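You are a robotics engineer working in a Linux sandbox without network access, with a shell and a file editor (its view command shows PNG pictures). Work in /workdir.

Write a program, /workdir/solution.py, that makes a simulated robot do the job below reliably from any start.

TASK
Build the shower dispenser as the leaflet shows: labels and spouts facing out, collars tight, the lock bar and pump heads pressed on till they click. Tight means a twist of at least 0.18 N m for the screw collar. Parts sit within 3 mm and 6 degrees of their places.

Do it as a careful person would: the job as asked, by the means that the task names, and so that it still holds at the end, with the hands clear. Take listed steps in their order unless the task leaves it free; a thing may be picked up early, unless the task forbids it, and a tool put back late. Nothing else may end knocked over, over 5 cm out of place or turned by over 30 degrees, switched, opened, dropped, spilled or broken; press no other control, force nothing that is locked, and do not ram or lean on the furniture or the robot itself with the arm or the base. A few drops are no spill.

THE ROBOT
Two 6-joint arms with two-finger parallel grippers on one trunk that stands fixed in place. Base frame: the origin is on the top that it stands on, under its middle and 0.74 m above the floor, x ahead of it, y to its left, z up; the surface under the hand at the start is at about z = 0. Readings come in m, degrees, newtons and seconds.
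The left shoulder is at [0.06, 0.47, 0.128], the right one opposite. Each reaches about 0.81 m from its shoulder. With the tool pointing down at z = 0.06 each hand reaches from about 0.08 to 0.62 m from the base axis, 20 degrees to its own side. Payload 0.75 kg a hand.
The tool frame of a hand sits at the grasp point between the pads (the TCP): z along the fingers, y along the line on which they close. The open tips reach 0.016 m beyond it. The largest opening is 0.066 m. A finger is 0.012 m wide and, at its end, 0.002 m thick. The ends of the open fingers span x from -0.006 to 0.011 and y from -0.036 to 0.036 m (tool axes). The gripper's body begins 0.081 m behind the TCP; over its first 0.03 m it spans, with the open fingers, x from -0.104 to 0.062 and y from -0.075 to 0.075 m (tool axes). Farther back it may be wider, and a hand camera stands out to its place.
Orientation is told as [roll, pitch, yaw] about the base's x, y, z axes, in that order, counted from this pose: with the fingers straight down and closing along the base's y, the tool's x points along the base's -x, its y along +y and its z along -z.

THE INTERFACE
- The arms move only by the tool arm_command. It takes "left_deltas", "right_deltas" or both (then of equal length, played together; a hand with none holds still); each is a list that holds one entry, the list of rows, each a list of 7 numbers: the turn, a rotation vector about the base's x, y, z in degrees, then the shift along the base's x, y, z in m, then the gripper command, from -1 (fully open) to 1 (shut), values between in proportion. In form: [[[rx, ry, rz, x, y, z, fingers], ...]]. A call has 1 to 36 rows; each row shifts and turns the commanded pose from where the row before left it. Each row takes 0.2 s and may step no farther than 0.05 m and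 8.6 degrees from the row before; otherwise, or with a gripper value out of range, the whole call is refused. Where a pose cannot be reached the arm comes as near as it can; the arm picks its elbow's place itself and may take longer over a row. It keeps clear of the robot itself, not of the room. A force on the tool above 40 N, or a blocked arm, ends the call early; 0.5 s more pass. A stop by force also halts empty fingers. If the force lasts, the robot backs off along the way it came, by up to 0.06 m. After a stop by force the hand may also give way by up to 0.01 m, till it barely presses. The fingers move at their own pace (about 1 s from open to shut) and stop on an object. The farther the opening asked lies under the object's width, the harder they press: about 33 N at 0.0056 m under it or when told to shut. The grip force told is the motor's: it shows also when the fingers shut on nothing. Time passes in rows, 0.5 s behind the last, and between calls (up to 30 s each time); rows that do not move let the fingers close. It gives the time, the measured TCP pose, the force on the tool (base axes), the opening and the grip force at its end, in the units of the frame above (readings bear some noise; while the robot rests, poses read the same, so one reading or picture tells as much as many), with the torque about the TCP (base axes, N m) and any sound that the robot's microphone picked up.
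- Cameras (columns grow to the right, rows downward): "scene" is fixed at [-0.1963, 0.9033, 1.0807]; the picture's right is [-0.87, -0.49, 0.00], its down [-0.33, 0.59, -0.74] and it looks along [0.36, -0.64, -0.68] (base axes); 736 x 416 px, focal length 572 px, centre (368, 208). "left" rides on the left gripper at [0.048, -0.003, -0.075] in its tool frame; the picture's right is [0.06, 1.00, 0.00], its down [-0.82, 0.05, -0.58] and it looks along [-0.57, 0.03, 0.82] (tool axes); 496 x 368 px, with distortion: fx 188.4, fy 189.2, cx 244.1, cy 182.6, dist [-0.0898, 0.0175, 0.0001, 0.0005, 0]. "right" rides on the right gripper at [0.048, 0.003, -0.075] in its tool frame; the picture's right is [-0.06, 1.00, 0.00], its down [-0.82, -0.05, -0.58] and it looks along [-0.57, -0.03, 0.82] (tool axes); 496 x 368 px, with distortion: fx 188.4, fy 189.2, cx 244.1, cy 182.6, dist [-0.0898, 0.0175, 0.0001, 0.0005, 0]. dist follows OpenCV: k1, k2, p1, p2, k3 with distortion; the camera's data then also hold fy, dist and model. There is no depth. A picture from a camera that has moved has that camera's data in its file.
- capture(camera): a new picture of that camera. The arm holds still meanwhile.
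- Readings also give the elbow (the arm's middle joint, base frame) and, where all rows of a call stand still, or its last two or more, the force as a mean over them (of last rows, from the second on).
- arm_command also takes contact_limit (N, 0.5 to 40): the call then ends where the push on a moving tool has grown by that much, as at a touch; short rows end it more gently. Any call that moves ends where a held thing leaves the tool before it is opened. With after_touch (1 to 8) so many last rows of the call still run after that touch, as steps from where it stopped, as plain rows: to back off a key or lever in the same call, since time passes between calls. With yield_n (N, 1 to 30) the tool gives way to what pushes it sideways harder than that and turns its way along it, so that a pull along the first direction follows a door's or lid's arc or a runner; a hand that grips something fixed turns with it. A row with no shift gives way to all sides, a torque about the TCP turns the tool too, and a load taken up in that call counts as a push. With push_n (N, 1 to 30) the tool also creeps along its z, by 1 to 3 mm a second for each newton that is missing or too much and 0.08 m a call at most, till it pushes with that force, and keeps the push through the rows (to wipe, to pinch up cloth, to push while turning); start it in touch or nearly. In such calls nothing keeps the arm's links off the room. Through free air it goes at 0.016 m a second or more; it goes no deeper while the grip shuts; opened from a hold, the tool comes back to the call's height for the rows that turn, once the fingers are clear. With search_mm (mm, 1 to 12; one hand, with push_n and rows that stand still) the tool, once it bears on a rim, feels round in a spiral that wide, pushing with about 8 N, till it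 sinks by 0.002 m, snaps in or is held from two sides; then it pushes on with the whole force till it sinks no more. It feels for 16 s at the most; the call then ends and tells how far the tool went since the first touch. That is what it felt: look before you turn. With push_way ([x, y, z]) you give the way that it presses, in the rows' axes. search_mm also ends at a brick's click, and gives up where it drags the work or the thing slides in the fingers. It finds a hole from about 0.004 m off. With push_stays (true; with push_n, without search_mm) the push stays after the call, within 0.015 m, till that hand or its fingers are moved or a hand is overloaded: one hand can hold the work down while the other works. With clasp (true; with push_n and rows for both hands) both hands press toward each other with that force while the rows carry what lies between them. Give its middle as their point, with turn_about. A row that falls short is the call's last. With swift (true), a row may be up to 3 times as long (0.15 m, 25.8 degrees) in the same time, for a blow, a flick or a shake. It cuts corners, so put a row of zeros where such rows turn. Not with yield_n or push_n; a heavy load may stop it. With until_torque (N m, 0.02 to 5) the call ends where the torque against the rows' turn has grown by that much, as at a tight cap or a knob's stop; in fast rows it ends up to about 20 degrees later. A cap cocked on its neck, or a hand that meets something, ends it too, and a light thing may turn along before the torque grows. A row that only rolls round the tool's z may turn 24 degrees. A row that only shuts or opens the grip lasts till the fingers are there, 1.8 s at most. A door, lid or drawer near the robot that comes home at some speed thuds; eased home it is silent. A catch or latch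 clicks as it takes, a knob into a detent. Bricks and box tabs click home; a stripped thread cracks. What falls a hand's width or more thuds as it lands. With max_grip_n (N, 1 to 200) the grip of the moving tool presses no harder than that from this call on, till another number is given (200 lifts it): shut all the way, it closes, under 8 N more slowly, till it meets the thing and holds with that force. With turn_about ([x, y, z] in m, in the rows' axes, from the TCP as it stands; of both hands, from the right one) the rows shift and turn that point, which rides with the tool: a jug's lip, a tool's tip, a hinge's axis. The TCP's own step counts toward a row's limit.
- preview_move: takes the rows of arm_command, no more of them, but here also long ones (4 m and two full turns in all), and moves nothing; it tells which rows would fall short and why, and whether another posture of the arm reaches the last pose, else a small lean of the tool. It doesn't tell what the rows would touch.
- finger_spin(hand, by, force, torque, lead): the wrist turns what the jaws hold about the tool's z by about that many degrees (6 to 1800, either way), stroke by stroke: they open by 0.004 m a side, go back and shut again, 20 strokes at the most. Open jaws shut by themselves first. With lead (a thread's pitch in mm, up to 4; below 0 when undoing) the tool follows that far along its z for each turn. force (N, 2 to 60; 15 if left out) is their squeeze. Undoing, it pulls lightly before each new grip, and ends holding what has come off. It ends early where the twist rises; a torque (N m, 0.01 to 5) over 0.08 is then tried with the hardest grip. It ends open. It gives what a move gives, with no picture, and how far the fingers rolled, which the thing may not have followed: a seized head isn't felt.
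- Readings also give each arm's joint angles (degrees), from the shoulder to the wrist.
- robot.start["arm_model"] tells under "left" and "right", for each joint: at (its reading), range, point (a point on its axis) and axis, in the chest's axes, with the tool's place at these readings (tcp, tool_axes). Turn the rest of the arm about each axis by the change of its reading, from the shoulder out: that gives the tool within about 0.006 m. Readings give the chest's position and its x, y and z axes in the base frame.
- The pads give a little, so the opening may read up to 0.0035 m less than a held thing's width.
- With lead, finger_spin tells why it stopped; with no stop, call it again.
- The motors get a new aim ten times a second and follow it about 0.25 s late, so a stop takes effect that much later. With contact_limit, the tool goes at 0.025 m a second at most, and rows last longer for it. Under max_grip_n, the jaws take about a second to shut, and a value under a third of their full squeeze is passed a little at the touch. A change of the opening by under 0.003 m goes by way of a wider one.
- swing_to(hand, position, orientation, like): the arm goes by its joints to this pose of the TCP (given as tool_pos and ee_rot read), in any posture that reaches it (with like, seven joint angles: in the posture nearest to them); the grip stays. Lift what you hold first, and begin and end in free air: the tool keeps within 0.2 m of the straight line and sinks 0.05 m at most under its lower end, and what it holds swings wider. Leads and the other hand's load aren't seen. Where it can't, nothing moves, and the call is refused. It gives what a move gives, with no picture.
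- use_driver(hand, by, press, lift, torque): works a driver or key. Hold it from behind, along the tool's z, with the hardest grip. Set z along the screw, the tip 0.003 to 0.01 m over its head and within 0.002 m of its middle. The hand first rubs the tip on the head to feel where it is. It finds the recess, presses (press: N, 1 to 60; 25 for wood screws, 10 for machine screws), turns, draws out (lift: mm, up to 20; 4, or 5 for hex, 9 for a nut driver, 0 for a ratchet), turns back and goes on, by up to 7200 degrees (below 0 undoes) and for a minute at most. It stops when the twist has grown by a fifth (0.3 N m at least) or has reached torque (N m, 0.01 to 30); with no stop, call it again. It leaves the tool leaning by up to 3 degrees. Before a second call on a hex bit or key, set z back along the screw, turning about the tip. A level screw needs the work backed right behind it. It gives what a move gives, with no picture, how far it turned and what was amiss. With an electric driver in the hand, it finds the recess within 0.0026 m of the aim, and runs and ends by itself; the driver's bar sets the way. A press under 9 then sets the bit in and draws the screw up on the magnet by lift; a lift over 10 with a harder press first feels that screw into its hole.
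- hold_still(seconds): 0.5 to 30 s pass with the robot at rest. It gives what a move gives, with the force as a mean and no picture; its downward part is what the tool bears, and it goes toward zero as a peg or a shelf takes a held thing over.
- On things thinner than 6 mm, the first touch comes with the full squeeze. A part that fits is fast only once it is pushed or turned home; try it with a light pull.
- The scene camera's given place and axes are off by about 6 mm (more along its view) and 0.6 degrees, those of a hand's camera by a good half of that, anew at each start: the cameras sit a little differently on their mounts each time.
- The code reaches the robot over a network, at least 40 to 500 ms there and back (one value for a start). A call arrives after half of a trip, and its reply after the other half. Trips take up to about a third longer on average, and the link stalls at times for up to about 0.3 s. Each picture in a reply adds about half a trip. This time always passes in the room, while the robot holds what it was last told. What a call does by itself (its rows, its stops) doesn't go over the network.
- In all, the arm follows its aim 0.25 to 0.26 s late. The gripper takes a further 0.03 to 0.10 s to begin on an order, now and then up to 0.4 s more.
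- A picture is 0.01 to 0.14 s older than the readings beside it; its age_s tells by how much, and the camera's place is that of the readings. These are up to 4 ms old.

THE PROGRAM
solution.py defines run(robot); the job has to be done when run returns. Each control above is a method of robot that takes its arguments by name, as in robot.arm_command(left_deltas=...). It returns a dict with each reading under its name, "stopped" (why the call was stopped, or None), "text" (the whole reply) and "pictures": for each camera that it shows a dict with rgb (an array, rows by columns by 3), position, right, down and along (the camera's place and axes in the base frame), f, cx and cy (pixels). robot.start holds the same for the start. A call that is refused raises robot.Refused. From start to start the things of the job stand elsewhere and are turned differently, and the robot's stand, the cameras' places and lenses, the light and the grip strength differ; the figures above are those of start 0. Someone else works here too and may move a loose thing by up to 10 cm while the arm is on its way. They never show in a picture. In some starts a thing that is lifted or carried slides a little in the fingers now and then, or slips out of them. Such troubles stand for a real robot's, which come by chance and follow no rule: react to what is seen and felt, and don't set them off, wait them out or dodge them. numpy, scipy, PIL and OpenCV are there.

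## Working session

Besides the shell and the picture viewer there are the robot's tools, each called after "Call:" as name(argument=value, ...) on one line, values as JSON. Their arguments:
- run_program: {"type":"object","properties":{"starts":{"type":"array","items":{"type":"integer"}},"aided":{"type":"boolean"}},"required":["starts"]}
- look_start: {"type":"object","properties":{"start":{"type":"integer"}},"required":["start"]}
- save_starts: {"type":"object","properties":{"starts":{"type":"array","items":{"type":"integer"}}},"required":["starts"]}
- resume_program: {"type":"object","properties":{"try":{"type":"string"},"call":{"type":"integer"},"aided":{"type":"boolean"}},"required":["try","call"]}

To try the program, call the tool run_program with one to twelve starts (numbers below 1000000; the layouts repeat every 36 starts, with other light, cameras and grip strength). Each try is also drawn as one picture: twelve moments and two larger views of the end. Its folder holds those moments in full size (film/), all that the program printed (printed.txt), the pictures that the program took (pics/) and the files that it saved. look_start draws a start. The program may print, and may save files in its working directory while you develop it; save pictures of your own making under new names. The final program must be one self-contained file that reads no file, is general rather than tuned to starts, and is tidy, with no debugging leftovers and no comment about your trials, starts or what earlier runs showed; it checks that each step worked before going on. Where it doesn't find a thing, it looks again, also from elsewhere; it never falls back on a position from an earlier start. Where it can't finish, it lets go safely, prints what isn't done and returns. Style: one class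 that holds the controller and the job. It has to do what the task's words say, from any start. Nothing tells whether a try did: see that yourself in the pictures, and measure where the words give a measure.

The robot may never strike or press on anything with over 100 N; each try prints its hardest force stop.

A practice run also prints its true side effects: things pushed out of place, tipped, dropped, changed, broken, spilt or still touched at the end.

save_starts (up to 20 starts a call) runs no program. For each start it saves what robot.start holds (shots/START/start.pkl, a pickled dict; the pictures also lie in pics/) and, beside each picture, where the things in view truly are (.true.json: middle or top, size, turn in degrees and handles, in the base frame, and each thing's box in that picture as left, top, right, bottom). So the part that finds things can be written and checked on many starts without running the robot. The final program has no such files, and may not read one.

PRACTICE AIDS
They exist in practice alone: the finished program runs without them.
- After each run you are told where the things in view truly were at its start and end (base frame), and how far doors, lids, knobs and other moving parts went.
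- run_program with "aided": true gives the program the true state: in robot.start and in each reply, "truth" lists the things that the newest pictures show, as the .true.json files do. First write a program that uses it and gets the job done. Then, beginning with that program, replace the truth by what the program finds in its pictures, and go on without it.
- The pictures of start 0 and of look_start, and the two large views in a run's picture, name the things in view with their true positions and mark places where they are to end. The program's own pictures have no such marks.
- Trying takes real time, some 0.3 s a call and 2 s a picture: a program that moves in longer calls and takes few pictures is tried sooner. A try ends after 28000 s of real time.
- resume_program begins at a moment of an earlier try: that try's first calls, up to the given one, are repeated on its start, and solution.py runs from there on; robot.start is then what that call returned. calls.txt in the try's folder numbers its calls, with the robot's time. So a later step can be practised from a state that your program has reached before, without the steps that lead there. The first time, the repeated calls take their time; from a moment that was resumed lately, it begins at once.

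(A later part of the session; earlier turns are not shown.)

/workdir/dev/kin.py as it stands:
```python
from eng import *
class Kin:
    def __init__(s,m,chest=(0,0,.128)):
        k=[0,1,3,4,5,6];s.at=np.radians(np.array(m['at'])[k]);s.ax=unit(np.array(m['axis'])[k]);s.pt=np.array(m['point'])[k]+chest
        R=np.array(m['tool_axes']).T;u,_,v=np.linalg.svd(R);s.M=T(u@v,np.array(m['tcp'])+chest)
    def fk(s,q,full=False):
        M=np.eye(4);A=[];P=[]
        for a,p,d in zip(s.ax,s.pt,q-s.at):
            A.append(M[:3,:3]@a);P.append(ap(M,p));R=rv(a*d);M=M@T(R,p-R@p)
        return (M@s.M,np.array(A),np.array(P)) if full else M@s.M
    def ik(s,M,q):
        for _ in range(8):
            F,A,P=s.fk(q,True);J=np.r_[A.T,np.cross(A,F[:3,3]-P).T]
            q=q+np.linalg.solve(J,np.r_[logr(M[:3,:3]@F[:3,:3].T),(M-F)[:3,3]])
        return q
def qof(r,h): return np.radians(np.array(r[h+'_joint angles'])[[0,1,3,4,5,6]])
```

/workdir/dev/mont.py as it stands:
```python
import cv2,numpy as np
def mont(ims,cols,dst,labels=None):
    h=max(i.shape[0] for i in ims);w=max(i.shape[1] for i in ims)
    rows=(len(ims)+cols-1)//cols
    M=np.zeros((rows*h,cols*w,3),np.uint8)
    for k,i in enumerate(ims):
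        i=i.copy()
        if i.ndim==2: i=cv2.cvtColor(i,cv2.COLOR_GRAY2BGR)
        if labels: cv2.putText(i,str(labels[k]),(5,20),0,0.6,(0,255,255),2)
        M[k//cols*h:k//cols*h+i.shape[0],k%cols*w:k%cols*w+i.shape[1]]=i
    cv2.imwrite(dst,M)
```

```bash
cd /workdir; cat dev/eng.py; cat dev/ba1.py; cat dev/ba.py
```

```text
import sys; sys.path.insert(0,'dev')
from base import *
from scipy.optimize import least_squares
def unit(v):
    v=np.asarray(v,float);return v/np.maximum(np.linalg.norm(v,axis=-1,keepdims=True),1e-12)
def camT(p): 
    R=np.c_[p['right'],p['down'],p['along']];u,_,v=np.linalg.svd(R);return T(u@v,p['position'])
def ap(M,X): return np.asarray(X,float)@M[:3,:3].T+M[:3,3]
class Shape:
    def __init__(s): s.rows=[];s.boxes=[];s.cyls=[];s.tags=[]
    def add(s,B,D,O,rho,pol,tag):
        n=len(B);s.rows.append(np.c_[B,np.broadcast_to(D,(n,3)),np.broadcast_to(O,(n,3)),np.broadcast_to(rho,n),np.full(n,pol)]);s.tags+=[tag]*n
    def line(s,a,b,n,out=(0,0,0),pol=0,tag=''):
        a,b=np.array(a,float),np.array(b,float);t=(np.arange(n)[:,None]+.5)/n
        s.add(a+t*(b-a),unit(b-a),out,0,pol,tag)
    def ring(s,c,r,n,pol=0,tag='',a0=0,a1=2*np.pi):
        t=a0+(np.arange(n)+.5)/n*(a1-a0);o=np.c_[np.cos(t),np.sin(t),0*t]
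        s.add(np.array(c)+r*o,np.c_[-o[:,1],o[:,0],0*t],o,0,pol,tag)
    def tube(s,a,b,r,n,pol=0,tag='',r1=None):
        a,b=np.array(a,float),np.array(b,float);t=(np.arange(n)[:,None]+.5)/n
        rr=r+t[:,0]*((r if r1 is None else r1)-r)
        for k in(-1,1): s.add(a+t*(b-a),unit(b-a),(0,0,0),k*rr,pol,tag)
    def rect(s,x0,x1,y0,y1,z,nx,ny,pol=0,tag=''):
        if nx: s.line((x0,y0,z),(x1,y0,z),nx,(0,-1,0),pol,tag);s.line((x0,y1,z),(x1,y1,z),nx,(0,1,0),pol,tag)
        if ny: s.line((x0,y0,z),(x0,y1,z),ny,(-1,0,0),pol,tag);s.line((x1,y0,z),(x1,y1,z),ny,(1,0,0),pol,tag)
    def box(s,lo,hi): s.boxes.append((np.minimum(lo,hi),np.maximum(lo,hi)))
    def cyl(s,x,y,z0,z1,r): s.cyls.append((x,y,z0,z1,r))
    def done(s): s.A=np.concatenate(s.rows);s.tags=np.array(s.tags);return s
    def pts(s,M,eye):
        A=s.A;B,D,O,rho=ap(M,A[:,:3]),A[:,3:6]@M[:3,:3].T,A[:,6:9]@M[:3,:3].T,A[:,9:10]
        w=eye-B;w-=D*(w*D).sum(1,keepdims=True);d=np.linalg.norm(w,axis=1,keepdims=True);w/=d
        n=np.cross(D,w)*np.sign(rho);k=np.minimum(np.abs(rho)/d,.99)
        return B+np.abs(rho)*(n*np.sqrt(1-k*k)+w*k),D,np.where(rho!=0,n,O)
    def hides(s,M,eye,P,eps=4e-4):
        I=inv(M);e=ap(I,eye);d=ap(I,P)-e;hid=np.zeros(len(P),bool);d=np.where(np.abs(d)<1e-9,1e-9,d)
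        for lo,hi in s.boxes:
            a,b=(lo+eps-e)/d,(hi-eps-e)/d;t0=np.minimum(a,b).max(1);t1=np.maximum(a,b).min(1);hid|=(t0<t1)&(t0<1)&(t1>0)
        for x,y,z0,z1,r in s.cyls:
            o=e[:2]-(x,y);A=(d[:,:2]**2).sum(1);B=d[:,:2]@o;q=B*B-A*(o@o-(r-eps)**2);sq=np.sqrt(np.maximum(q,0))
            a,b=(z0+eps-e[2])/d[:,2],(z1-eps-e[2])/d[:,2]
            t0=np.maximum((-B-sq)/A,np.minimum(a,b));t1=np.minimum((-B+sq)/A,np.maximum(a,b));hid|=(q>0)&(t0<t1)&(t0<1)&(t1>0)
        return hid
class View:
    def __init__(s,p,mask=None):
        s.p=p;s.C=camT(p);s.rgb=p['rgb'];s.im=s.rgb.astype(np.float32);s.k=p.get('dist',np.zeros(5));s.f=np.array([p['f'],p.get('fy',p['f'])]);s.c=np.array([p['cx'],p['cy']])
        s.mask=np.zeros(s.im.shape[:2],np.uint8) if mask is None else mask
    def proj(s,X,C=None):
        C=s.C if C is None else C
        Y=(np.asarray(X,float)-C[:3,3])@C[:3,:3];x=Y[...,:2]/np.maximum(Y[...,2:],1e-3);r=np.minimum((x**2).sum(-1,keepdims=True),6)
        k=s.k;u,v=x[...,:1],x[...,1:]
        return (x*(1+k[0]*r+k[1]*r*r)+np.concatenate([2*k[2]*u*v+k[3]*(r+2*u*u),k[2]*(r+2*v*v)+2*k[3]*u*v],-1))*s.f+s.c
    def ray(s,U,C=None):
        C=s.C if C is None else C
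        K=np.array([[s.f[0],0,s.c[0]],[0,s.f[1],s.c[1]],[0,0,1]])
        x=cv2.undistortPointsIter(np.asarray(U,float).reshape(-1,1,2),K,np.asarray(s.k,float),None,None,(1,30,0))[:,0]
        return np.c_[x,np.ones(len(x))]@C[:3,:3].T
    def onz(s,U,z,C=None):
        C=s.C if C is None else C
        d=s.ray(U,C);return C[:3,3]+d*((z-C[2,3])/d[:,2:])
    def free(s,U,m=3):
        h,w=s.mask.shape;ok=(U[:,0]>m)&(U[:,1]>m)&(U[:,0]<w-1-m)&(U[:,1]<h-1-m);I=np.where(ok[:,None],U,0).round().astype(int)
        return ok&(s.mask[I[:,1],I[:,0]]==0)
    def edges(s,P,D,O,pol,L,C=None):
        U=s.proj(P,C);t=unit(s.proj(P+D*1e-4,C)-U);n=np.c_[-t[:,1],t[:,0]];n*=np.where(((s.proj(P+O*1e-4,C)-U)*n).sum(1)<0,-1,1)[:,None]
        k=np.arange(-2*int(L+2),2*int(L+2)+1)*.5
        G=(U[:,None,None]+k[None,:,None,None]*n[:,None,None]+np.array([-1.,0,1])[None,None,:,None]*t[:,None,None]).astype(np.float32).reshape(len(U),-1,2)
        pr=cv2.remap(s.im,G,None,cv2.INTER_CUBIC,borderMode=cv2.BORDER_REPLICATE).reshape(len(U),len(k),3,3).mean(2)
        g=(pr[:,3:]+pr[:,2:-1]-pr[:,1:-2]-pr[:,:-3])/2;k=k[1:-2]+.25
        lum=g.mean(2);ch=np.linalg.norm(g-lum[...,None],axis=2)*2
        e=np.hypot(np.where(pol[:,None]==0,lum,np.maximum(-pol[:,None]*lum,0)),ch)
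        pk=(e[:,1:-1]>=e[:,:-2])&(e[:,1:-1]>e[:,2:])
        sc=pk*np.sqrt(e[:,1:-1])*np.exp(-.5*(k[1:-1]/(.6*L))**2);j=sc.argmax(1)+1;i=np.arange(len(U))
        a,b,c=e[i,j-1],e[i,j],e[i,j+1];off=k[j]+.25*(a-c)/np.minimum(a-2*b+c,-1e-6)
        w=np.clip((b-2)/8,0,1)*(np.abs(off)<L)*(sc.max(1)>0)
        return U+np.clip(off,-L,L)[:,None]*n,n,w
def visible(v,sh,M,others,C=None):
    C=v.C if C is None else C
    P,D,O=sh.pts(M,C[:3,3]);ok=v.free(v.proj(P,C))&((P-C[:3,3])@C[:3,2]>.02)
    for o,N in others: ok&=~o.hides(N,C[:3,3],P)
    return P,D,O,ok
def move(M,d): return T(rv(d[:3])@M[:3,:3],M[:3,3]+d[3:])
def draw(v,items,s=3,box=None,C=None,gamma=.8):
    x0,y0,x1,y1=box or (0,0,v.rgb.shape[1],v.rgb.shape[0])
    im=cv2.resize((255*(v.rgb[y0:y1,x0:x1,::-1]/255.)**gamma).astype(np.uint8),None,fx=s,fy=s,interpolation=cv2.INTER_CUBIC)
    for sh,M in items:
        P,D,O,ok=visible(v,sh,M,items,C)
        for u in v.proj(P[ok],C): cv2.circle(im,tuple((((u-(x0,y0)+.5)*s-.5)*16).astype(int)),16,(0,0,255),-1,16,4)
    return im
def openmask(h):
    m=np.zeros((368,496),np.uint8)
    pl={'left':[[(0,178),(186,136),(190,158),(118,345),(100,368),(0,368)],[(496,196),(314,143),(306,165),(376,350),(396,368),(496,368)]],
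        'right':[[(0,196),(180,144),(186,165),(118,355),(108,368),(0,368)],[(496,168),(300,135),(296,160),(366,345),(386,368),(496,368)]]}[h]
    for p in pl: cv2.fillPoly(m,[np.array(p)],1)
    return cv2.dilate(m,np.ones((7,7)))
from eng import *
from mont import mont
L=pickle.load(open('runs/005_start0/log.pkl','rb'))
G=dict(px=.04,py=.137,pz=.0055,wx=.0315,wy=.1026,wz=.046,ix=.027,iy=.096,ez=.046,dx=.025,d0=.027,d1=.041,dz=.047,tx=.012,ty=.159,tz=.003,sy=.12,pr=.007,postz=.136,pinr=.003,
 bx=.132,by=.027,hp=.068,hr=.019,sp=.12,sr=.0035,cr=.017,ci=.007,ch=.0185,nr=.014,ni=.0095,nz=.141,bw=.025,bz=.122)
def cradle(g):
    globals().update(g);s=Shape()
    s.rect(-px,px,-py,py,pz,10,30,0,'plate');s.box((-px,-py,0),(px,py,pz))
    for k in(-1,1):
        s.line((k*wx,-wy,wz),(k*wx,wy,wz),26,(k,0,0),1,'wx');s.line((k*ix,-wy,wz),(k*ix,wy,wz),26,(-k,0,0),1,'ix');s.box((k*ix,-wy,0),(k*wx,wy,wz))
        s.line((-dx,k*iy,ez),(dx,k*iy,ez),8,(0,-k,0),1,'iy');s.box((-dx,k*iy,0),(dx,k*wy,ez))
        s.rect(-dx,dx,*sorted((k*d0,k*d1)),dz,8,0,1,'div');s.box((-dx,k*d0,0),(dx,k*d1,dz))
        s.line((-tx,k*ty,tz),(tx,k*ty,tz),4,(0,k,0),0,'tab');s.rect(-tx,tx,*sorted((k*(py+.003),k*ty)),tz,0,3,0,'tab')
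        s.tube((0,k*sy,.05),(0,k*sy,postz),pr,14,0,'post');s.cyl(0,k*sy,0,postz,pr);s.ring((0,k*sy,postz),pr,12,1,'ptop')
        s.tube((0,k*sy,postz+.002),(0,k*sy,.146),pinr,3,0,'pin');s.cyl(0,k*sy,postz,.149,pinr)
    return s.done()
def bar(g):
    globals().update(g);s=Shape();s.rect(-bx,bx,-by,by,.003,24,6,0,'bar');s.box((-bx,-by,-.003),(bx,by,.003))
    for k in(-1,0,1): s.ring((k*hp,0,.003),hr,16,1*0,'hole')
    for k in(-1,1): s.ring((k*sp,0,.003),sr,8,-1,'sh')
    return s.done()
def collar(g):
    globals().update(g);s=Shape();s.ring((0,0,ch),ci,10,-1,'ci');s.tube((0,0,.003),(0,0,ch-.002),cr,3,-1,'cs');s.cyl(0,0,0,ch,cr)
    return s.done()
def bottle(g):
    globals().update(g);s=Shape();s.ring((0,0,nz),ni,14,-1,'ni');s.tube((0,0,bz+.004),(0,0,nz),nr,3,0,'ns');s.cyl(0,0,bz,nz,nr);s.box((-bw,-bw,0),(bw,bw,bz))
    return s.done()
d=np.radians
poses0=[('cradle',T(np.eye(3),[.25,.15,0])),('bar',T(Rz(d(-12))@Ry(d(5)),[.295,.335,.012])),('collar',T(np.eye(3),[.284,-.206,0])),('collar',T(np.eye(3),[.402,.085,0])),('collar',T(np.eye(3),[.126,.13,0])),
  ('bottle',T(Rz(d(-115)),[.428,.224,0])),('bottle',T(Rz(d(-28)),[.392,.439,0])),('bottle',T(Rz(d(33)),[.112,.225,0]))]
def items(g,poses):
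    sh={k:globals()[k](g) for k in('cradle','bar','collar','bottle')};return [(sh[k],M) for k,M in poses]
def fitcam(v,it,Ls=(8,6,4,3,2,2)):
    for Lr in Ls:
        obs=[]
        for sh,M in it:
            P,D,O,ok=visible(v,sh,M,it)
            if ok.sum(): obs.append((P[ok],*v.edges(P[ok],D[ok],O[ok],sh.A[ok,10],Lr)))
        P,U,n,w=[np.concatenate(x) for x in zip(*obs)]
        f=lambda x:np.r_[((v.proj(P,move(v.C,x))-U)*n).sum(1)*np.sqrt(w),x[:3]*10,x[3:]*50]
        r=least_squares(f,np.zeros(6),loss='cauchy',f_scale=Lr/4);v.C=move(v.C,r.x)
    return len(P),np.mean((np.abs(r.fun[:-6])<.7)&(w>.2))
def coarse(v,it):
    g=cv2.GaussianBlur(v.im,(0,0),1.0);gx=cv2.Sobel(g,cv2.CV_32F,1,0)/8;gy=cv2.Sobel(g,cv2.CV_32F,0,1)/8
    PP=[];DD=[]
    for sh,M in it:
        P,D,O,ok=visible(v,sh,M,it);PP.append(P[ok]);DD.append(D[ok])
    P=np.concatenate(PP);D=np.concatenate(DD);U=v.proj(P);t=unit(v.proj(P+D*1e-4)-U);best=(0,)
    for a in np.arange(-6,6.1,.5):
      for b in np.arange(-6,6.1,.5):
        C=move(v.C,np.r_[d([a,b,0]),0,0,0]);u=v.proj(P,C).astype(np.float32)[None]
        x=cv2.remap(gx,u,None,1)[0];y=cv2.remap(gy,u,None,1)[0]
        e=np.minimum(np.linalg.norm(-x*t[:,1:]+y*t[:,:1],axis=1),15)-np.minimum(np.linalg.norm(x*t[:,:1]+y*t[:,1:],axis=1),15)
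        if e.sum()>best[0]: best=(e.sum(),C)
    v.C=best[1]
if __name__=='__main__':
    it=items(G,poses0);V={}
    for i,l in enumerate(L[:-1]):
        v=View(l['pic'],openmask(l['cam']));C0=v.C.copy();coarse(v,it);n,q=fitcam(v,it,(5,4,3,2,2));V[i]=v
        print(i,l['cam'],n,round(q,2),np.degrees(logr(v.C[:3,:3]@C0[:3,:3].T)).round(2),((v.C-C0)[:3,3]*1e3).round(1))
    pickle.dump({i:v.C for i,v in V.items()},open('v/C.pkl','wb'))
    mont([draw(V[i],it,2) for i in (1,7,19,34)],2,'v/a.png')
from eng import *
def bundle(V,G,build,sig,Ls=(3,2.5,2,2,1.5),camsig=(.1,.02),campri=None):
    "G: dict of parameters; build(g,i)->items for view i; sig: prior sigma per parameter"
    keys=[k for k in G if sig.get(k,.002)>0];G0=dict(G);idx=list(V);nk=len(keys)
    C0={i:(campri[i] if campri else V[i].C.copy()) for i in idx}
    for Lr in Ls:
        H=np.zeros((nk+6*len(idx),)*2);b=np.zeros(len(H));st={}
        base=build(G);alt=[build({**G,k:G[k]+1e-5}) for k in keys]
        for a,i in enumerate(idx):
            v=V[i];it=base(i);oks=[];obs=[]
            for sh,M in it:
                P,D,O,ok=visible(v,sh,M,it);oks.append(ok)
                if ok.sum(): obs.append((P[ok],*v.edges(P[ok],D[ok],O[ok],sh.A[ok,10],Lr),sh.tags[ok]))
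            sl=np.r_[np.arange(nk),nk+6*a+np.arange(6)]
            if obs:
                P,U,n,w,tg=[np.concatenate(x) for x in zip(*obs)]
                r=((v.proj(P)-U)*n).sum(1);J=[]
                for f in alt:
                    Q=np.concatenate([sh.pts(M,v.C[:3,3])[0][ok] for (sh,M),ok in zip(f(i),oks)]);J.append((((v.proj(Q)-U)*n).sum(1)-r)/1e-5)
                for e in np.eye(6): J.append((((v.proj(P,move(v.C,e*1e-5))-U)*n).sum(1)-r)/1e-5)
                J=np.array(J).T;W=w/(1+(r/(Lr/4))**2)
                H[np.ix_(sl,sl)]+=J.T@(J*W[:,None]);b[sl]-=J.T@(W*r)
                for t in set(tg): m=tg==t;st.setdefault(str(t),[]).append(np.c_[r[m],w[m]])
            c=sl[nk:];pw=np.repeat(1/np.array(camsig)**2,3);H[c,c]+=pw;b[c]-=pw*np.r_[logr(v.C[:3,:3]@C0[i][:3,:3].T),(v.C-C0[i])[:3,3]]
        for j,k in enumerate(keys): p=1/sig.get(k,.002)**2;H[j,j]+=p;b[j]-=p*(G[k]-G0[k])
        x=np.linalg.solve(H,b)
        for j,k in enumerate(keys): G[k]+=x[j]
        for a,i in enumerate(idx): V[i].C=move(V[i].C,x[nk+6*a:nk+6*a+6])
    S=np.linalg.inv(H)
    print(' '.join(f'{k}={G[k]*1e3:.2f}({np.sqrt(S[j,j])*1e3:.1f})' for j,k in enumerate(keys)))
    o=[]
    for t,x in sorted(st.items()):
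        x=np.concatenate(x);g=x[:,1]>.2;o.append(f'{t}:{g.mean():.2f}/{np.median(np.abs(x[g,0])) if g.any() else 0:.2f}')
    print(' '.join(o))
    return {i:S[nk+6*a:nk+6*a+6,nk+6*a:nk+6*a+6] for a,i in enumerate(idx)}
```

View /workdir/start0/pics/000_scene.png

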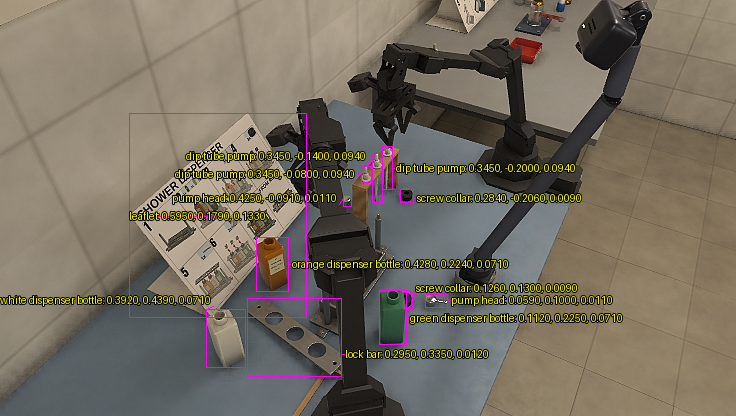

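```bash
cd /workdir; cat dev/k1.py dev/ex2.py dev/mont.py dev/zoom.py; python3 -c "
import json
d=json.load(open('shots/35/pics/000_scene.true.json')) if __import__('os').path.exists('shots/35/pics/000_scene.true.json') else None
print(d)
"; ls shots/35 shots/35/pics
```

```text
from kin import *
np.set_printoptions(suppress=True,linewidth=200)
L=pickle.load(open('runs/005_start0/log.pkl','rb'));Cs,S,G=pickle.load(open('v/C2.pkl','rb'));st=pickle.load(open('shots/0/start.pkl','rb'))
for h in('left','right'):
    K=Kin(st['arm_model'][h]);I=[i for i in Cs if L[i]['cam']==h]
    X=[inv(pose_of(L[i]['r'],h))@camT(L[i]['pic']) for i in I]
    print('mount spread',np.std([x[:3,3] for x in X],0)*1e3,np.std([np.degrees(logr(x[:3,:3])) for x in X],0), np.mean([x[:3,3] for x in X],0))
    X=T(Rot.from_matrix([x[:3,:3] for x in X]).mean().as_matrix(),np.mean([x[:3,3] for x in X],0))
    print('fk vs read',np.abs([(K.fk(qof(L[i]['r'],h))-pose_of(L[i]['r'],h))[:3,3] for i in I]).max(0)*1e3)
    def tab(x):
        Xt=X@T(rv(x[:3]),x[3:6]);o=[]
        for i in I:
            q=qof(L[i]['r'],h);qr=K.ik(camT(L[i]['pic'])@inv(X),q);o.append((qr,K.ik(Cs[i]@inv(Xt),q)-qr))
        return np.array(o)
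    def f(x):
        o=[]
        for i in I:
            q=K.ik(camT(L[i]['pic'])@inv(X),qof(L[i]['r'],h));C=K.fk(q+x[6:12])@X@T(rv(x[:3]),x[3:6]);o.append(np.r_[logr(C[:3,:3]@Cs[i][:3,:3].T)*200,(C-Cs[i])[:3,3]*1e3])
        return np.r_[np.ravel(o),x[:3]*100,x[3:6]*300]
    r=least_squares(f,np.zeros(12),loss='soft_l1');x=r.x
    print(h,'mount',np.degrees(x[:3]).round(2),(x[3:6]*1e3).round(1),'off',np.degrees(x[6:]).round(2))
    Xt=X@T(rv(x[:3]),x[3:6])
    for i,(q,dq) in zip(I,tab(x)):
        A=camT(L[i]['pic'])@inv(X);B=Cs[i]@inv(Xt)
        print(i,np.degrees(q).round(0),'dq',np.degrees(dq).round(2),'tcp',((B-A)[:3,3]*1e3).round(1),np.degrees(logr(B[:3,:3]@A[:3,:3].T)).round(2),'sd',round(np.degrees(np.sqrt(np.trace(S[i][:3,:3]))),2))
def run(robot):
    e=Ex(robot)
    def seq(h,lst):
        for p,yaw,tilt,az in lst:
            e.go(h,pose(p,yaw,tilt,az)); e.snap(h)
    def fingers(h):
        for g in(-.5,0,.5,.8,1,-1):
            e.grip[h]=g; e.n+=1; e.r=robot.arm_command(**{h+'_deltas':[[[0,0,0,0,0,0,g]]*6]}); e.show(h); e.snap(h)
    e.go('left',pose([0.32,0.42,0.30]))
    seq('right',[([0.27,0,0.22],0,0,0),([0.27,-0.06,0.22],90,0,0),([0.27,0,0.22],165,0,0),([0.27,0,0.25],0,20,180),([0.27,-0.1,0.30],90,15,90),
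      ([0.395,-0.29,0.22],0,0,0),([0.395,-0.23,0.21],0,0,0),([0.395,-0.35,0.21],90,0,0),([0.395,-0.29,0.21],90,25,90),([0.37,-0.29,0.21],0,20,0),([0.33,-0.29,0.17],0,30,0),([0.30,-0.29,0.12],0,25,0),([0.27,-0.23,0.10],0,10,0),
      ([0.27,-0.29,0.23],0,0,0),([0.47,-0.29,0.23],90,0,0),([0.46,-0.29,0.23],175,0,0),([0.40,-0.10,0.23],90,0,0),
      ([0.46,-0.07,0.08],90,10,90),([0.46,-0.07,0.04],90,10,90),([0.45,-0.09,0.04],60,35,60),([0.45,-0.07,0.05],30,15,30),([0.45,-0.07,0.05],130,15,70),([0.44,-0.09,0.23],60,0,0),
      ([0.20,-0.28,0.23],0,0,0),([0.16,-0.31,0.05],90,0,0),([0.16,-0.28,0.12],90,15,270)])
    fingers('right')
    seq('right',[([0.18,-0.2,0.25],140,15,140),([0.30,-0.42,0.30],0,0,0)])
    seq('left',[([0.27,0,0.22],0,0,0),([0.27,0.06,0.22],-90,0,0),([0.27,0,0.22],-165,0,0),([0.27,0,0.25],0,20,180),([0.27,0.1,0.30],-90,15,270),([0.42,0.11,0.18],0,0,0),([0.42,0.13,0.18],-90,0,0),([0.42,0.22,0.18],-90,15,270),
      ([0.36,0.25,0.2],-170,0,0),([0.28,0.3,0.2],-170,0,0),([0.17,0.3,0.18],-90,0,0),([0.14,0.16,0.18],-90,0,0),([0.14,0.22,0.2],-130,10,230),([0.3,0.4,0.2],-90,0,0),([0.42,0.47,0.15],0,0,0),([0.40,0.33,0.12],0,15,180)])
    fingers('left')
    seq('left',[([0.34,0.3,0.3],-90,30,270)])
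    e.snap('scene')
    e.save()
import cv2,numpy as np
def mont(ims,cols,dst,labels=None):
    h=max(i.shape[0] for i in ims);w=max(i.shape[1] for i in ims)
    rows=(len(ims)+cols-1)//cols
    M=np.zeros((rows*h,cols*w,3),np.uint8)
    for k,i in enumerate(ims):
        i=i.copy()
        if i.ndim==2: i=cv2.cvtColor(i,cv2.COLOR_GRAY2BGR)
        if labels: cv2.putText(i,str(labels[k]),(5,20),0,0.6,(0,255,255),2)
        M[k//cols*h:k//cols*h+i.shape[0],k%cols*w:k%cols*w+i.shape[1]]=i
    cv2.imwrite(dst,M)
import cv2,numpy as np
def zoom(rgb,box,s,grid=10,gamma=0.8):
    x0,y0,x1,y1=box
    im=rgb[y0:y1,x0:x1,::-1]
    im=(255*(im/255.)**gamma).astype(np.uint8)
    im=cv2.resize(im,None,fx=s,fy=s,interpolation=cv2.INTER_CUBIC)
    if grid:
      for x in range((x0//grid+1)*grid,x1,grid):
        X=int((x-x0+.5)*s);cv2.line(im,(X,0),(X,6),(0,255,255),1)
        if x%(2*grid)==0: cv2.putText(im,str(x),(X-12,18),0,0.4,(0,255,255),1)
      for y in range((y0//grid+1)*grid,y1,grid):
        Y=int((y-y0+.5)*s);cv2.line(im,(0,Y),(6,Y),(0,255,255),1);cv2.putText(im,str(y),(8,Y+4),0,0.4,(0,255,255),1)
    return im
{'time_s': 0.0, 'things': [{'name': 'orange dispenser bottle', 'centre': [0.165, 0.305, 0.071], 'size': [0.05, 0.05, 0.141], 'yaw': -135.0, 'tilt': 0, 'foot_top_z': [0.0, 0.141], 'box': [211, 224, 254, 263]}, {'name': 'dip tube pump', 'centre': [0.395, -0.23, 0.094], 'size': [0.026, 0.026, 0.165], 'yaw': -90.0, 'tilt': 0, 'foot_top_z': [0.011, 0.176], 'box': [486, 151, 499, 165]}, {'name': 'white dispenser bottle', 'centre': [0.14, 0.16, 0.071], 'size': [0.05, 0.05, 0.141], 'yaw': -31.0, 'tilt': 0, 'foot_top_z': [0.0, 0.141], 'box': [278, 243, 316, 281]}, {'name': 'dip tube pump', 'centre': [0.395, -0.29, 0.094], 'size': [0.026, 0.026, 0.165], 'yaw': -90.0, 'tilt':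 0, 'foot_top_z': [0.011, 0.176], 'box': [506, 154, 528, 177]}, {'name': 'green dispenser bottle', 'centre': [0.425, 0.114, 0.071], 'size': [0.05, 0.05, 0.141], 'yaw': -138.0, 'tilt': 0, 'foot_top_z': [0.0, 0.141], 'box': [328, 119, 350, 160]}, {'name': 'dip tube pump', 'centre': [0.395, -0.35, 0.094], 'size': [0.026, 0.026, 0.165], 'yaw': -90.0, 'tilt': 0, 'foot_top_z': [0.011, 0.176], 'box': [529, 157, 557, 183]}, {'name': 'screw collar', 'centre': [0.275, -0.32, 0.009], 'size': [0.034, 0.034, 0.018], 'yaw': -115.0, 'tilt': 0, 'foot_top_z': [0.0, 0.019], 'box': [507, 225, 522, 238]}, {'name': 'pump head', 'centre': [0.536, -0.215, 0.011], 'size': [0.026, 0.051, 0.021], 'yaw': -121.0, 'tilt': 0, 'foot_top_z': [0.0, 0.021], 'box': [470, 110, 486, 128]}, {'name': 'screw collar', 'centre': [0.157, -0.314, 0.009], 'size': [0.034, 0.034, 0.018], 'yaw': 103.0, 'tilt': 0, 'foot_top_z': [0.0, 0.019], 'box': [502, 273, 520, 289]}, {'name': 'pump head', 'centre': [0.468, -0.052, 0.011], 'size': [0.026, 0.051, 0.021], 'yaw': 72.0, 'tilt': 0, 'foot_top_z': [0.0, 0.021], 'box': [400, 129, 413, 144]}, {'name': 'screw collar', 'centre': [0.307, -0.199, 0.009], 'size': [0.034, 0.034, 0.018], 'yaw': -53.0, 'tilt': 0, 'foot_top_z': [0.0, 0.019], 'box': [456, 204, 472, 219]}, {'name': 'pump head', 'centre': [0.363, 0.028, 0.011], 'size': [0.026, 0.051, 0.021], 'yaw': -101.0, 'tilt': 0, 'foot_top_z': [0.0, 0.021], 'box': [365, 167, 376, 187]}, {'name': 'lock bar', 'centre': [0.433, 0.473, 0.003], 'size': [0.264, 0.054, 0.006], 'yaw': -97.0, 'tilt': 0, 'foot_top_z': [0.0, 0.006], 'box': [133, 111, 245, 155]}, {'name': 'leaflet', 'centre': [0.638, 0.083, 0.133], 'size': [0.42, 0.193, 0.265], 'yaw': -97.0, 'tilt': 0, 'foot_top_z': [0.0, 0.265], 'box': [265, 0, 466, 121]}]}
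shots/35:
pics
start.pkl

shots/35/pics:
000_left.json
000_left.png
000_left.true.json
000_right.json
000_right.png
000_right.true.json
000_scene.json
000_scene.png
000_scene.true.json
```

```bash
cd /workdir; cat > dev/v1.py <<'E'
from eng import *
from mont import mont
L=pickle.load(open('runs/006_start35/log.pkl','rb'))
mont([L[i]['pic']['rgb'][:,:,::-1] for i in (0,3,9,11,12,19,37,38,45)],3,'v/a.png',[0,3,9,11,12,19,37,38,45])
E
python3 dev/v1.py
```

```text
(no output)
```

View /workdir/v/a.png

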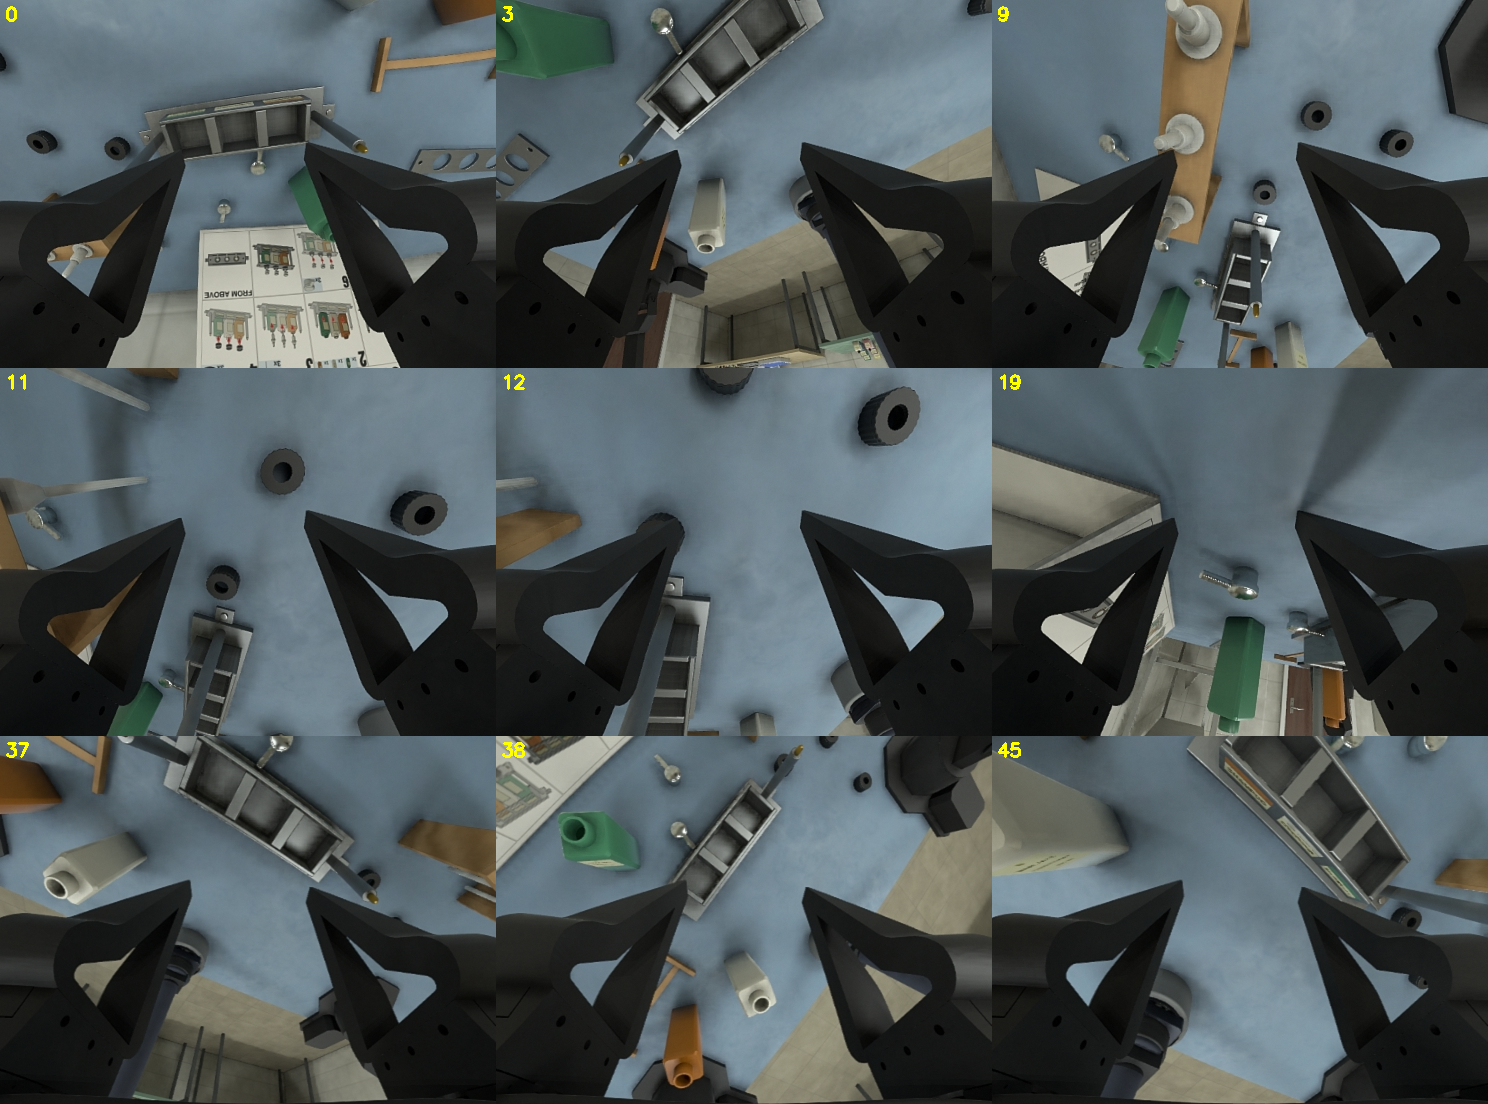

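```bash
cd /workdir; cat dev/ex3.py; ls runs/007_start2 runs/007_start35; cat > dev/t.py <<'E'
from eng import *
import json,glob
for s in range(36):
    st=pickle.load(open(f'shots/{s}/start.pkl','rb'))
    th={}
    for f in glob.glob(f'shots/{s}/pics/*.true.json'):
        for t in json.load(open(f))['things']: th[(t['name'],tuple(t['centre']))]=t
    b=[t for t in th.values() if t['name']=='lock bar']
    l=[t for t in th.values() if t['name']=='leaflet']
    print(s,st['chest position'],np.round(st['chest axes'][0],4),[(t['centre'],t['yaw'],t['tilt'],t['foot_top_z']) for t in b],[(t['centre'][:2],t['yaw']) for t in l],len(th))
print(st['arm_model']['left']);print(st['arm_model']['right'])
E
python3 dev/t.py
```

```text
def run(robot):
    t0=time.time();print('start',t0)
    e=Ex(robot);h='right';K=Kin(robot.start['arm_model'][h]);np.set_printoptions(suppress=True,linewidth=200)
    def rep(tag,tg):
        P=pose_of(e.r,h);q=K.ik(P,qof(e.r,h));qc=K.ik(e.cmd[h],q)
        print(tag,'err',((P-tg)[:3,3]*1e3).round(1),np.degrees(logr(P[:3,:3]@tg[:3,:3].T)).round(1),'cmd-q',np.degrees(qc-q).round(2),'q',np.degrees(q).round(2),e.r[h+'_force'],e.r['clock'])
    e.show=lambda h:None
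    e.go('left',pose([0.32,0.42,0.30]))
    for p,yaw in(([0.27,-0.05,0.23],90),([0.25,-0.2,0.23],0)):
        tg=pose(p,yaw);e.go(h,tg);rep('arrive',tg)
        e.r=robot.hold_still(seconds=1);rep('hold',tg)
        for k in range(5):
            P=pose_of(e.r,h);e.go(h,move(e.cmd[h],np.r_[logr(tg[:3,:3]@P[:3,:3].T),(tg-P)[:3,3]]));rep('fix',tg)
        for ax in(0,1,2):
            for d in(1,1,1,1,-1,-1,-1,-1,-1,-1,1,1):
                v=np.zeros(6);v[3+ax]=d*.0015;tg=move(tg,v);e.go(h,move(e.cmd[h],v));rep(f'step{ax}{d:+d}',tg)
        for d in(-.02,-.02,.04):
            v=np.r_[0,0,0,0,0,d];tg=move(tg,v);e.go(h,move(e.cmd[h],v),v=.005);rep(f'z{d}',tg)
    print('end',time.time(),time.time()-t0)
runs/007_start2:
calls.txt
film
film.png
pics
printed.txt
solution.py

runs/007_start35:
calls.txt
film
film.png
pics
printed.txt
solution.py
0 [0.0001, -0.0001, 0.128] [1.e+00 4.e-04 0.e+00] [([0.295, 0.335, 0.012], -12.0, 5, [0.0, 0.023])] [([0.595, 0.179], -87.0)] 13
1 [-0.0001, 0.0002, 0.128] [1. 0. 0.] [([0.264, 0.357, 0.014], 97.0, 5, [0.0, 0.029])] [([0.629, -0.147], -89.0)] 14
2 [-0.0, -0.0002, 0.128] [1. 0. 0.] [([0.124, 0.241, 0.011], -29.0, 5, [0.0, 0.022])] [([0.6, -0.088], -93.0)] 14
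3 [0.0001, -0.0, 0.1281] [1.e+00 4.e-04 0.e+00] [([0.057, 0.231, 0.003], 170.0, 0, [0.0, 0.006])] [([0.601, 0.013], -88.0)] 14
4 [0.0001, 0.0002, 0.1279] [1.e+00 4.e-04 0.e+00] [([0.189, 0.288, 0.014], -9.0, 14, [0.0, 0.028])] [([0.576, -0.19], -88.0)] 14
5 [0.0001, -0.0002, 0.1281] [1.e+00 4.e-04 0.e+00] [([0.095, 0.269, 0.003], 43.0, 0, [0.0, 0.006])] [] 13
6 [-0.0001, 0.0001, 0.1279] [1. 0. 0.] [([0.494, 0.204, 0.003], -76.0, 0, [0.0, 0.006])] [([0.664, 0.057], -90.0)] 14
7 [-0.0, -0.0, 0.1281] [1.e+00 4.e-04 0.e+00] [([0.249, 0.371, 0.017], -95.0, 0, [0.014, 0.02])] [([0.635, 0.087], -83.0)] 14
8 [0.0, -0.0001, 0.1279] [1. 0. 0.] [([0.149, 0.249, 0.015], -99.0, 15, [0.0, 0.031])] [([0.605, -0.109], -87.0)] 14
9 [0.0001, -0.0001, 0.1279] [1.e+00 4.e-04 0.e+00] [([0.178, 0.301, 0.014], 28.0, 5, [0.0, 0.029])] [] 12
10 [0.0001, -0.0001, 0.128] [1. 0. 0.] [([0.167, 0.317, 0.006], -19.0, 1, [0.0, 0.011])] [([0.604, 0.034], -84.0)] 14
11 [-0.0, 0.0, 0.128] [1. 0. 0.] [([0.293, 0.3, 0.01], 97.0, 3, [0.0, 0.021])] [([0.599, -0.088], -72.0)] 14
12 [-0.0001, -0.0, 0.1279] [1. 0. 0.] [([0.142, 0.15, 0.003], -115.0, 0, [0.0, 0.006])] [([0.613, 0.045], -90.0)] 13
13 [0.0002, -0.0, 0.1281] [1.e+00 4.e-04 0.e+00] [([0.155, 0.006, 0.003], -77.0, 0, [0.0, 0.006])] [] 13
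14 [-0.0, 0.0, 0.1282] [1. 0. 0.] [([0.239, 0.243, 0.017], 91.0, 0, [0.014, 0.02])] [] 13
15 [0.0, -0.0001, 0.1281] [1.e+00 4.e-04 0.e+00] [([0.165, 0.046, 0.011], -126.0, 4, [0.0, 0.023])] [] 13
16 [0.0001, -0.0002, 0.128] [1.e+00 4.e-04 0.e+00] [([0.236, 0.264, 0.015], 98.0, 3, [0.004, 0.025])] [] 13
17 [0.0001, -0.0001, 0.128] [1. 0. 0.] [([0.481, 0.193, 0.003], 82.0, 0, [0.0, 0.006])] [([0.662, 0.201], -90.0)] 14
18 [-0.0001, 0.0001, 0.128] [1. 0. 0.] [([0.141, 0.233, 0.005], 30.0, 1, [0.0, 0.011])] [([0.639, -0.002], -91.0)] 14
19 [0.0002, -0.0, 0.128] [1. 0. 0.] [([0.078, 0.254, 0.005], 156.0, 1, [0.0, 0.01])] [([0.579, -0.054], -90.0)] 14
20 [0.0001, 0.0, 0.128] [1.e+00 4.e-04 0.e+00] [([0.234, 0.422, 0.017], -91.0, 0, [0.014, 0.02])] [([0.656, -0.036], -87.0)] 14
21 [-0.0, 0.0001, 0.1278] [1.e+00 4.e-04 0.e+00] [([0.377, 0.272, 0.003], 97.0, 0, [0.0, 0.006])] [([0.587, 0.046], -88.0)] 14
22 [0.0, -0.0, 0.1279] [1. 0. 0.] [([0.174, 0.299, 0.013], -175.0, 15, [0.0, 0.026])] [([0.639, 0.165], -91.0)] 14
23 [-0.0, 0.0, 0.1282] [1.e+00 4.e-04 0.e+00] [([0.16, 0.244, 0.012], 7.0, 12, [0.0, 0.024])] [] 13
24 [0.0, -0.0001, 0.128] [1. 0. 0.] [([0.174, 0.035, 0.003], -99.0, 0, [0.0, 0.006])] [([0.587, 0.208], -94.0)] 14
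25 [0.0, 0.0001, 0.1279] [1. 0. 0.] [([0.382, 0.441, 0.003], -170.0, 0, [0.0, 0.006])] [] 13
26 [-0.0001, 0.0001, 0.1279] [1.e+00 4.e-04 0.e+00] [([0.089, 0.214, 0.003], 93.0, 0, [0.0, 0.006])] [([0.638, 0.023], -92.0)] 14
27 [-0.0001, 0.0001, 0.128] [1. 0. 0.] [([0.175, 0.186, 0.011], -28.0, 5, [0.0, 0.022])] [([0.61, -0.109], -96.0)] 14
28 [0.0, -0.0001, 0.128] [1.e+00 4.e-04 0.e+00] [([0.399, 0.199, 0.01], -4.0, 3, [0.0, 0.02])] [] 12
29 [-0.0001, 0.0001, 0.128] [1. 0. 0.] [([0.359, 0.305, 0.011], 163.0, 4, [0.0, 0.023])] [([0.653, 0.112], -87.0)] 14
30 [-0.0002, 0.0001, 0.128] [1. 0. 0.] [([0.122, 0.197, 0.003], 111.0, 0, [0.0, 0.006])] [([0.616, 0.044], -94.0)] 14
31 [-0.0, -0.0001, 0.1281] [1. 0. 0.] [([0.153, 0.188, 0.011], -172.0, 18, [0.0, 0.022])] [([0.584, 0.022], -89.0)] 14
32 [-0.0, -0.0, 0.128] [1.e+00 4.e-04 0.e+00] [([0.262, 0.43, 0.011], 121.0, 17, [0.0, 0.022])] [([0.639, -0.015], -89.0)] 14
33 [-0.0001, 0.0, 0.128] [1.e+00 4.e-04 0.e+00] [([0.295, 0.502, 0.003], -8.0, 0, [0.0, 0.006])] [([0.651, -0.035], -88.0)] 14
34 [0.0, -0.0001, 0.128] [1. 0. 0.] [([0.13, 0.215, 0.005], -144.0, 1, [0.0, 0.01])] [([0.639, 0.114], -91.0)] 14
35 [0.0001, -0.0002, 0.128] [1.e+00 4.e-04 0.e+00] [([0.433, 0.473, 0.003], -97.0, 0, [0.0, 0.006])] [([0.638, 0.083], -97.0)] 14
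{'at': [60.02, 13.18, 0.0, 60.67, 0.03, 107.09, 59.72], 'range': [[-175.0, 175.0], [-104.0, 70.0], [0.0, 0.0], [2.0, 178.0], [-175.0, 175.0], [-105.0, 126.0], [-175.0, 175.0]], 'point': [[0.06, 0.47, -0.048], [0.06, 0.47, 0.0], [0.06, 0.47, 0.0], [0.1231, 0.3605, 0.2786], [0.2191, 0.1941, 0.3342], [0.2671, 0.1109, 0.3621], [0.2662, 0.1124, 0.2573]], 'axis': [[0.0, 0.0, -1.0], [0.8662, 0.4997, 0.0], [0.0, 0.0, 0.0], [0.8662, 0.4997, 0.0], [-0.48, 0.832, -0.2783], [0.8663, 0.4996, -0.0005], [0.0085, -0.0138, 0.9999]], 'slides': [False, False, False, False, False, False, False], 'tcp': [0.2655, 0.1137, 0.1623], 'tool_axes': [[-1.0, 0.0045, 0.0078], [0.0046, 0.9999, 0.0137], [-0.0077, 0.0138, -0.9999]]}
{'at': [61.04, 24.95, 0.0, 42.65, 0.03, 113.34, 60.79], 'range': [[-175.0, 175.0], [-104.0, 70.0], [0.0, 0.0], [2.0, 178.0], [-175.0, 175.0], [-105.0, 126.0], [-175.0, 175.0]], 'point': [[0.06, -0.47, -0.048], [0.06, -0.47, 0.0], [0.06, -0.47, 0.0], [0.1474, -0.3121, 0.2469], [0.2369, -0.1503, 0.3232], [0.2817, -0.0694, 0.3613], [0.2808, -0.0709, 0.2565]], 'axis': [[0.0, 0.0, 1.0], [-0.875, 0.4842, 0.0], [0.0, 0.0, 0.0], [-0.875, 0.4842, 0.0], [0.4477, 0.8089, 0.3811], [-0.8751, 0.484, 0.0006], [-0.0084, -0.0141, -0.9999]], 'slides': [False, False, False, False, False, False, False], 'tcp': [0.2801, -0.0722, 0.1615], 'tool_axes': [[-1.0, -0.0038, 0.0077], [-0.0039, 0.9999, -0.014], [-0.0076, -0.0141, -0.9999]]}
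```

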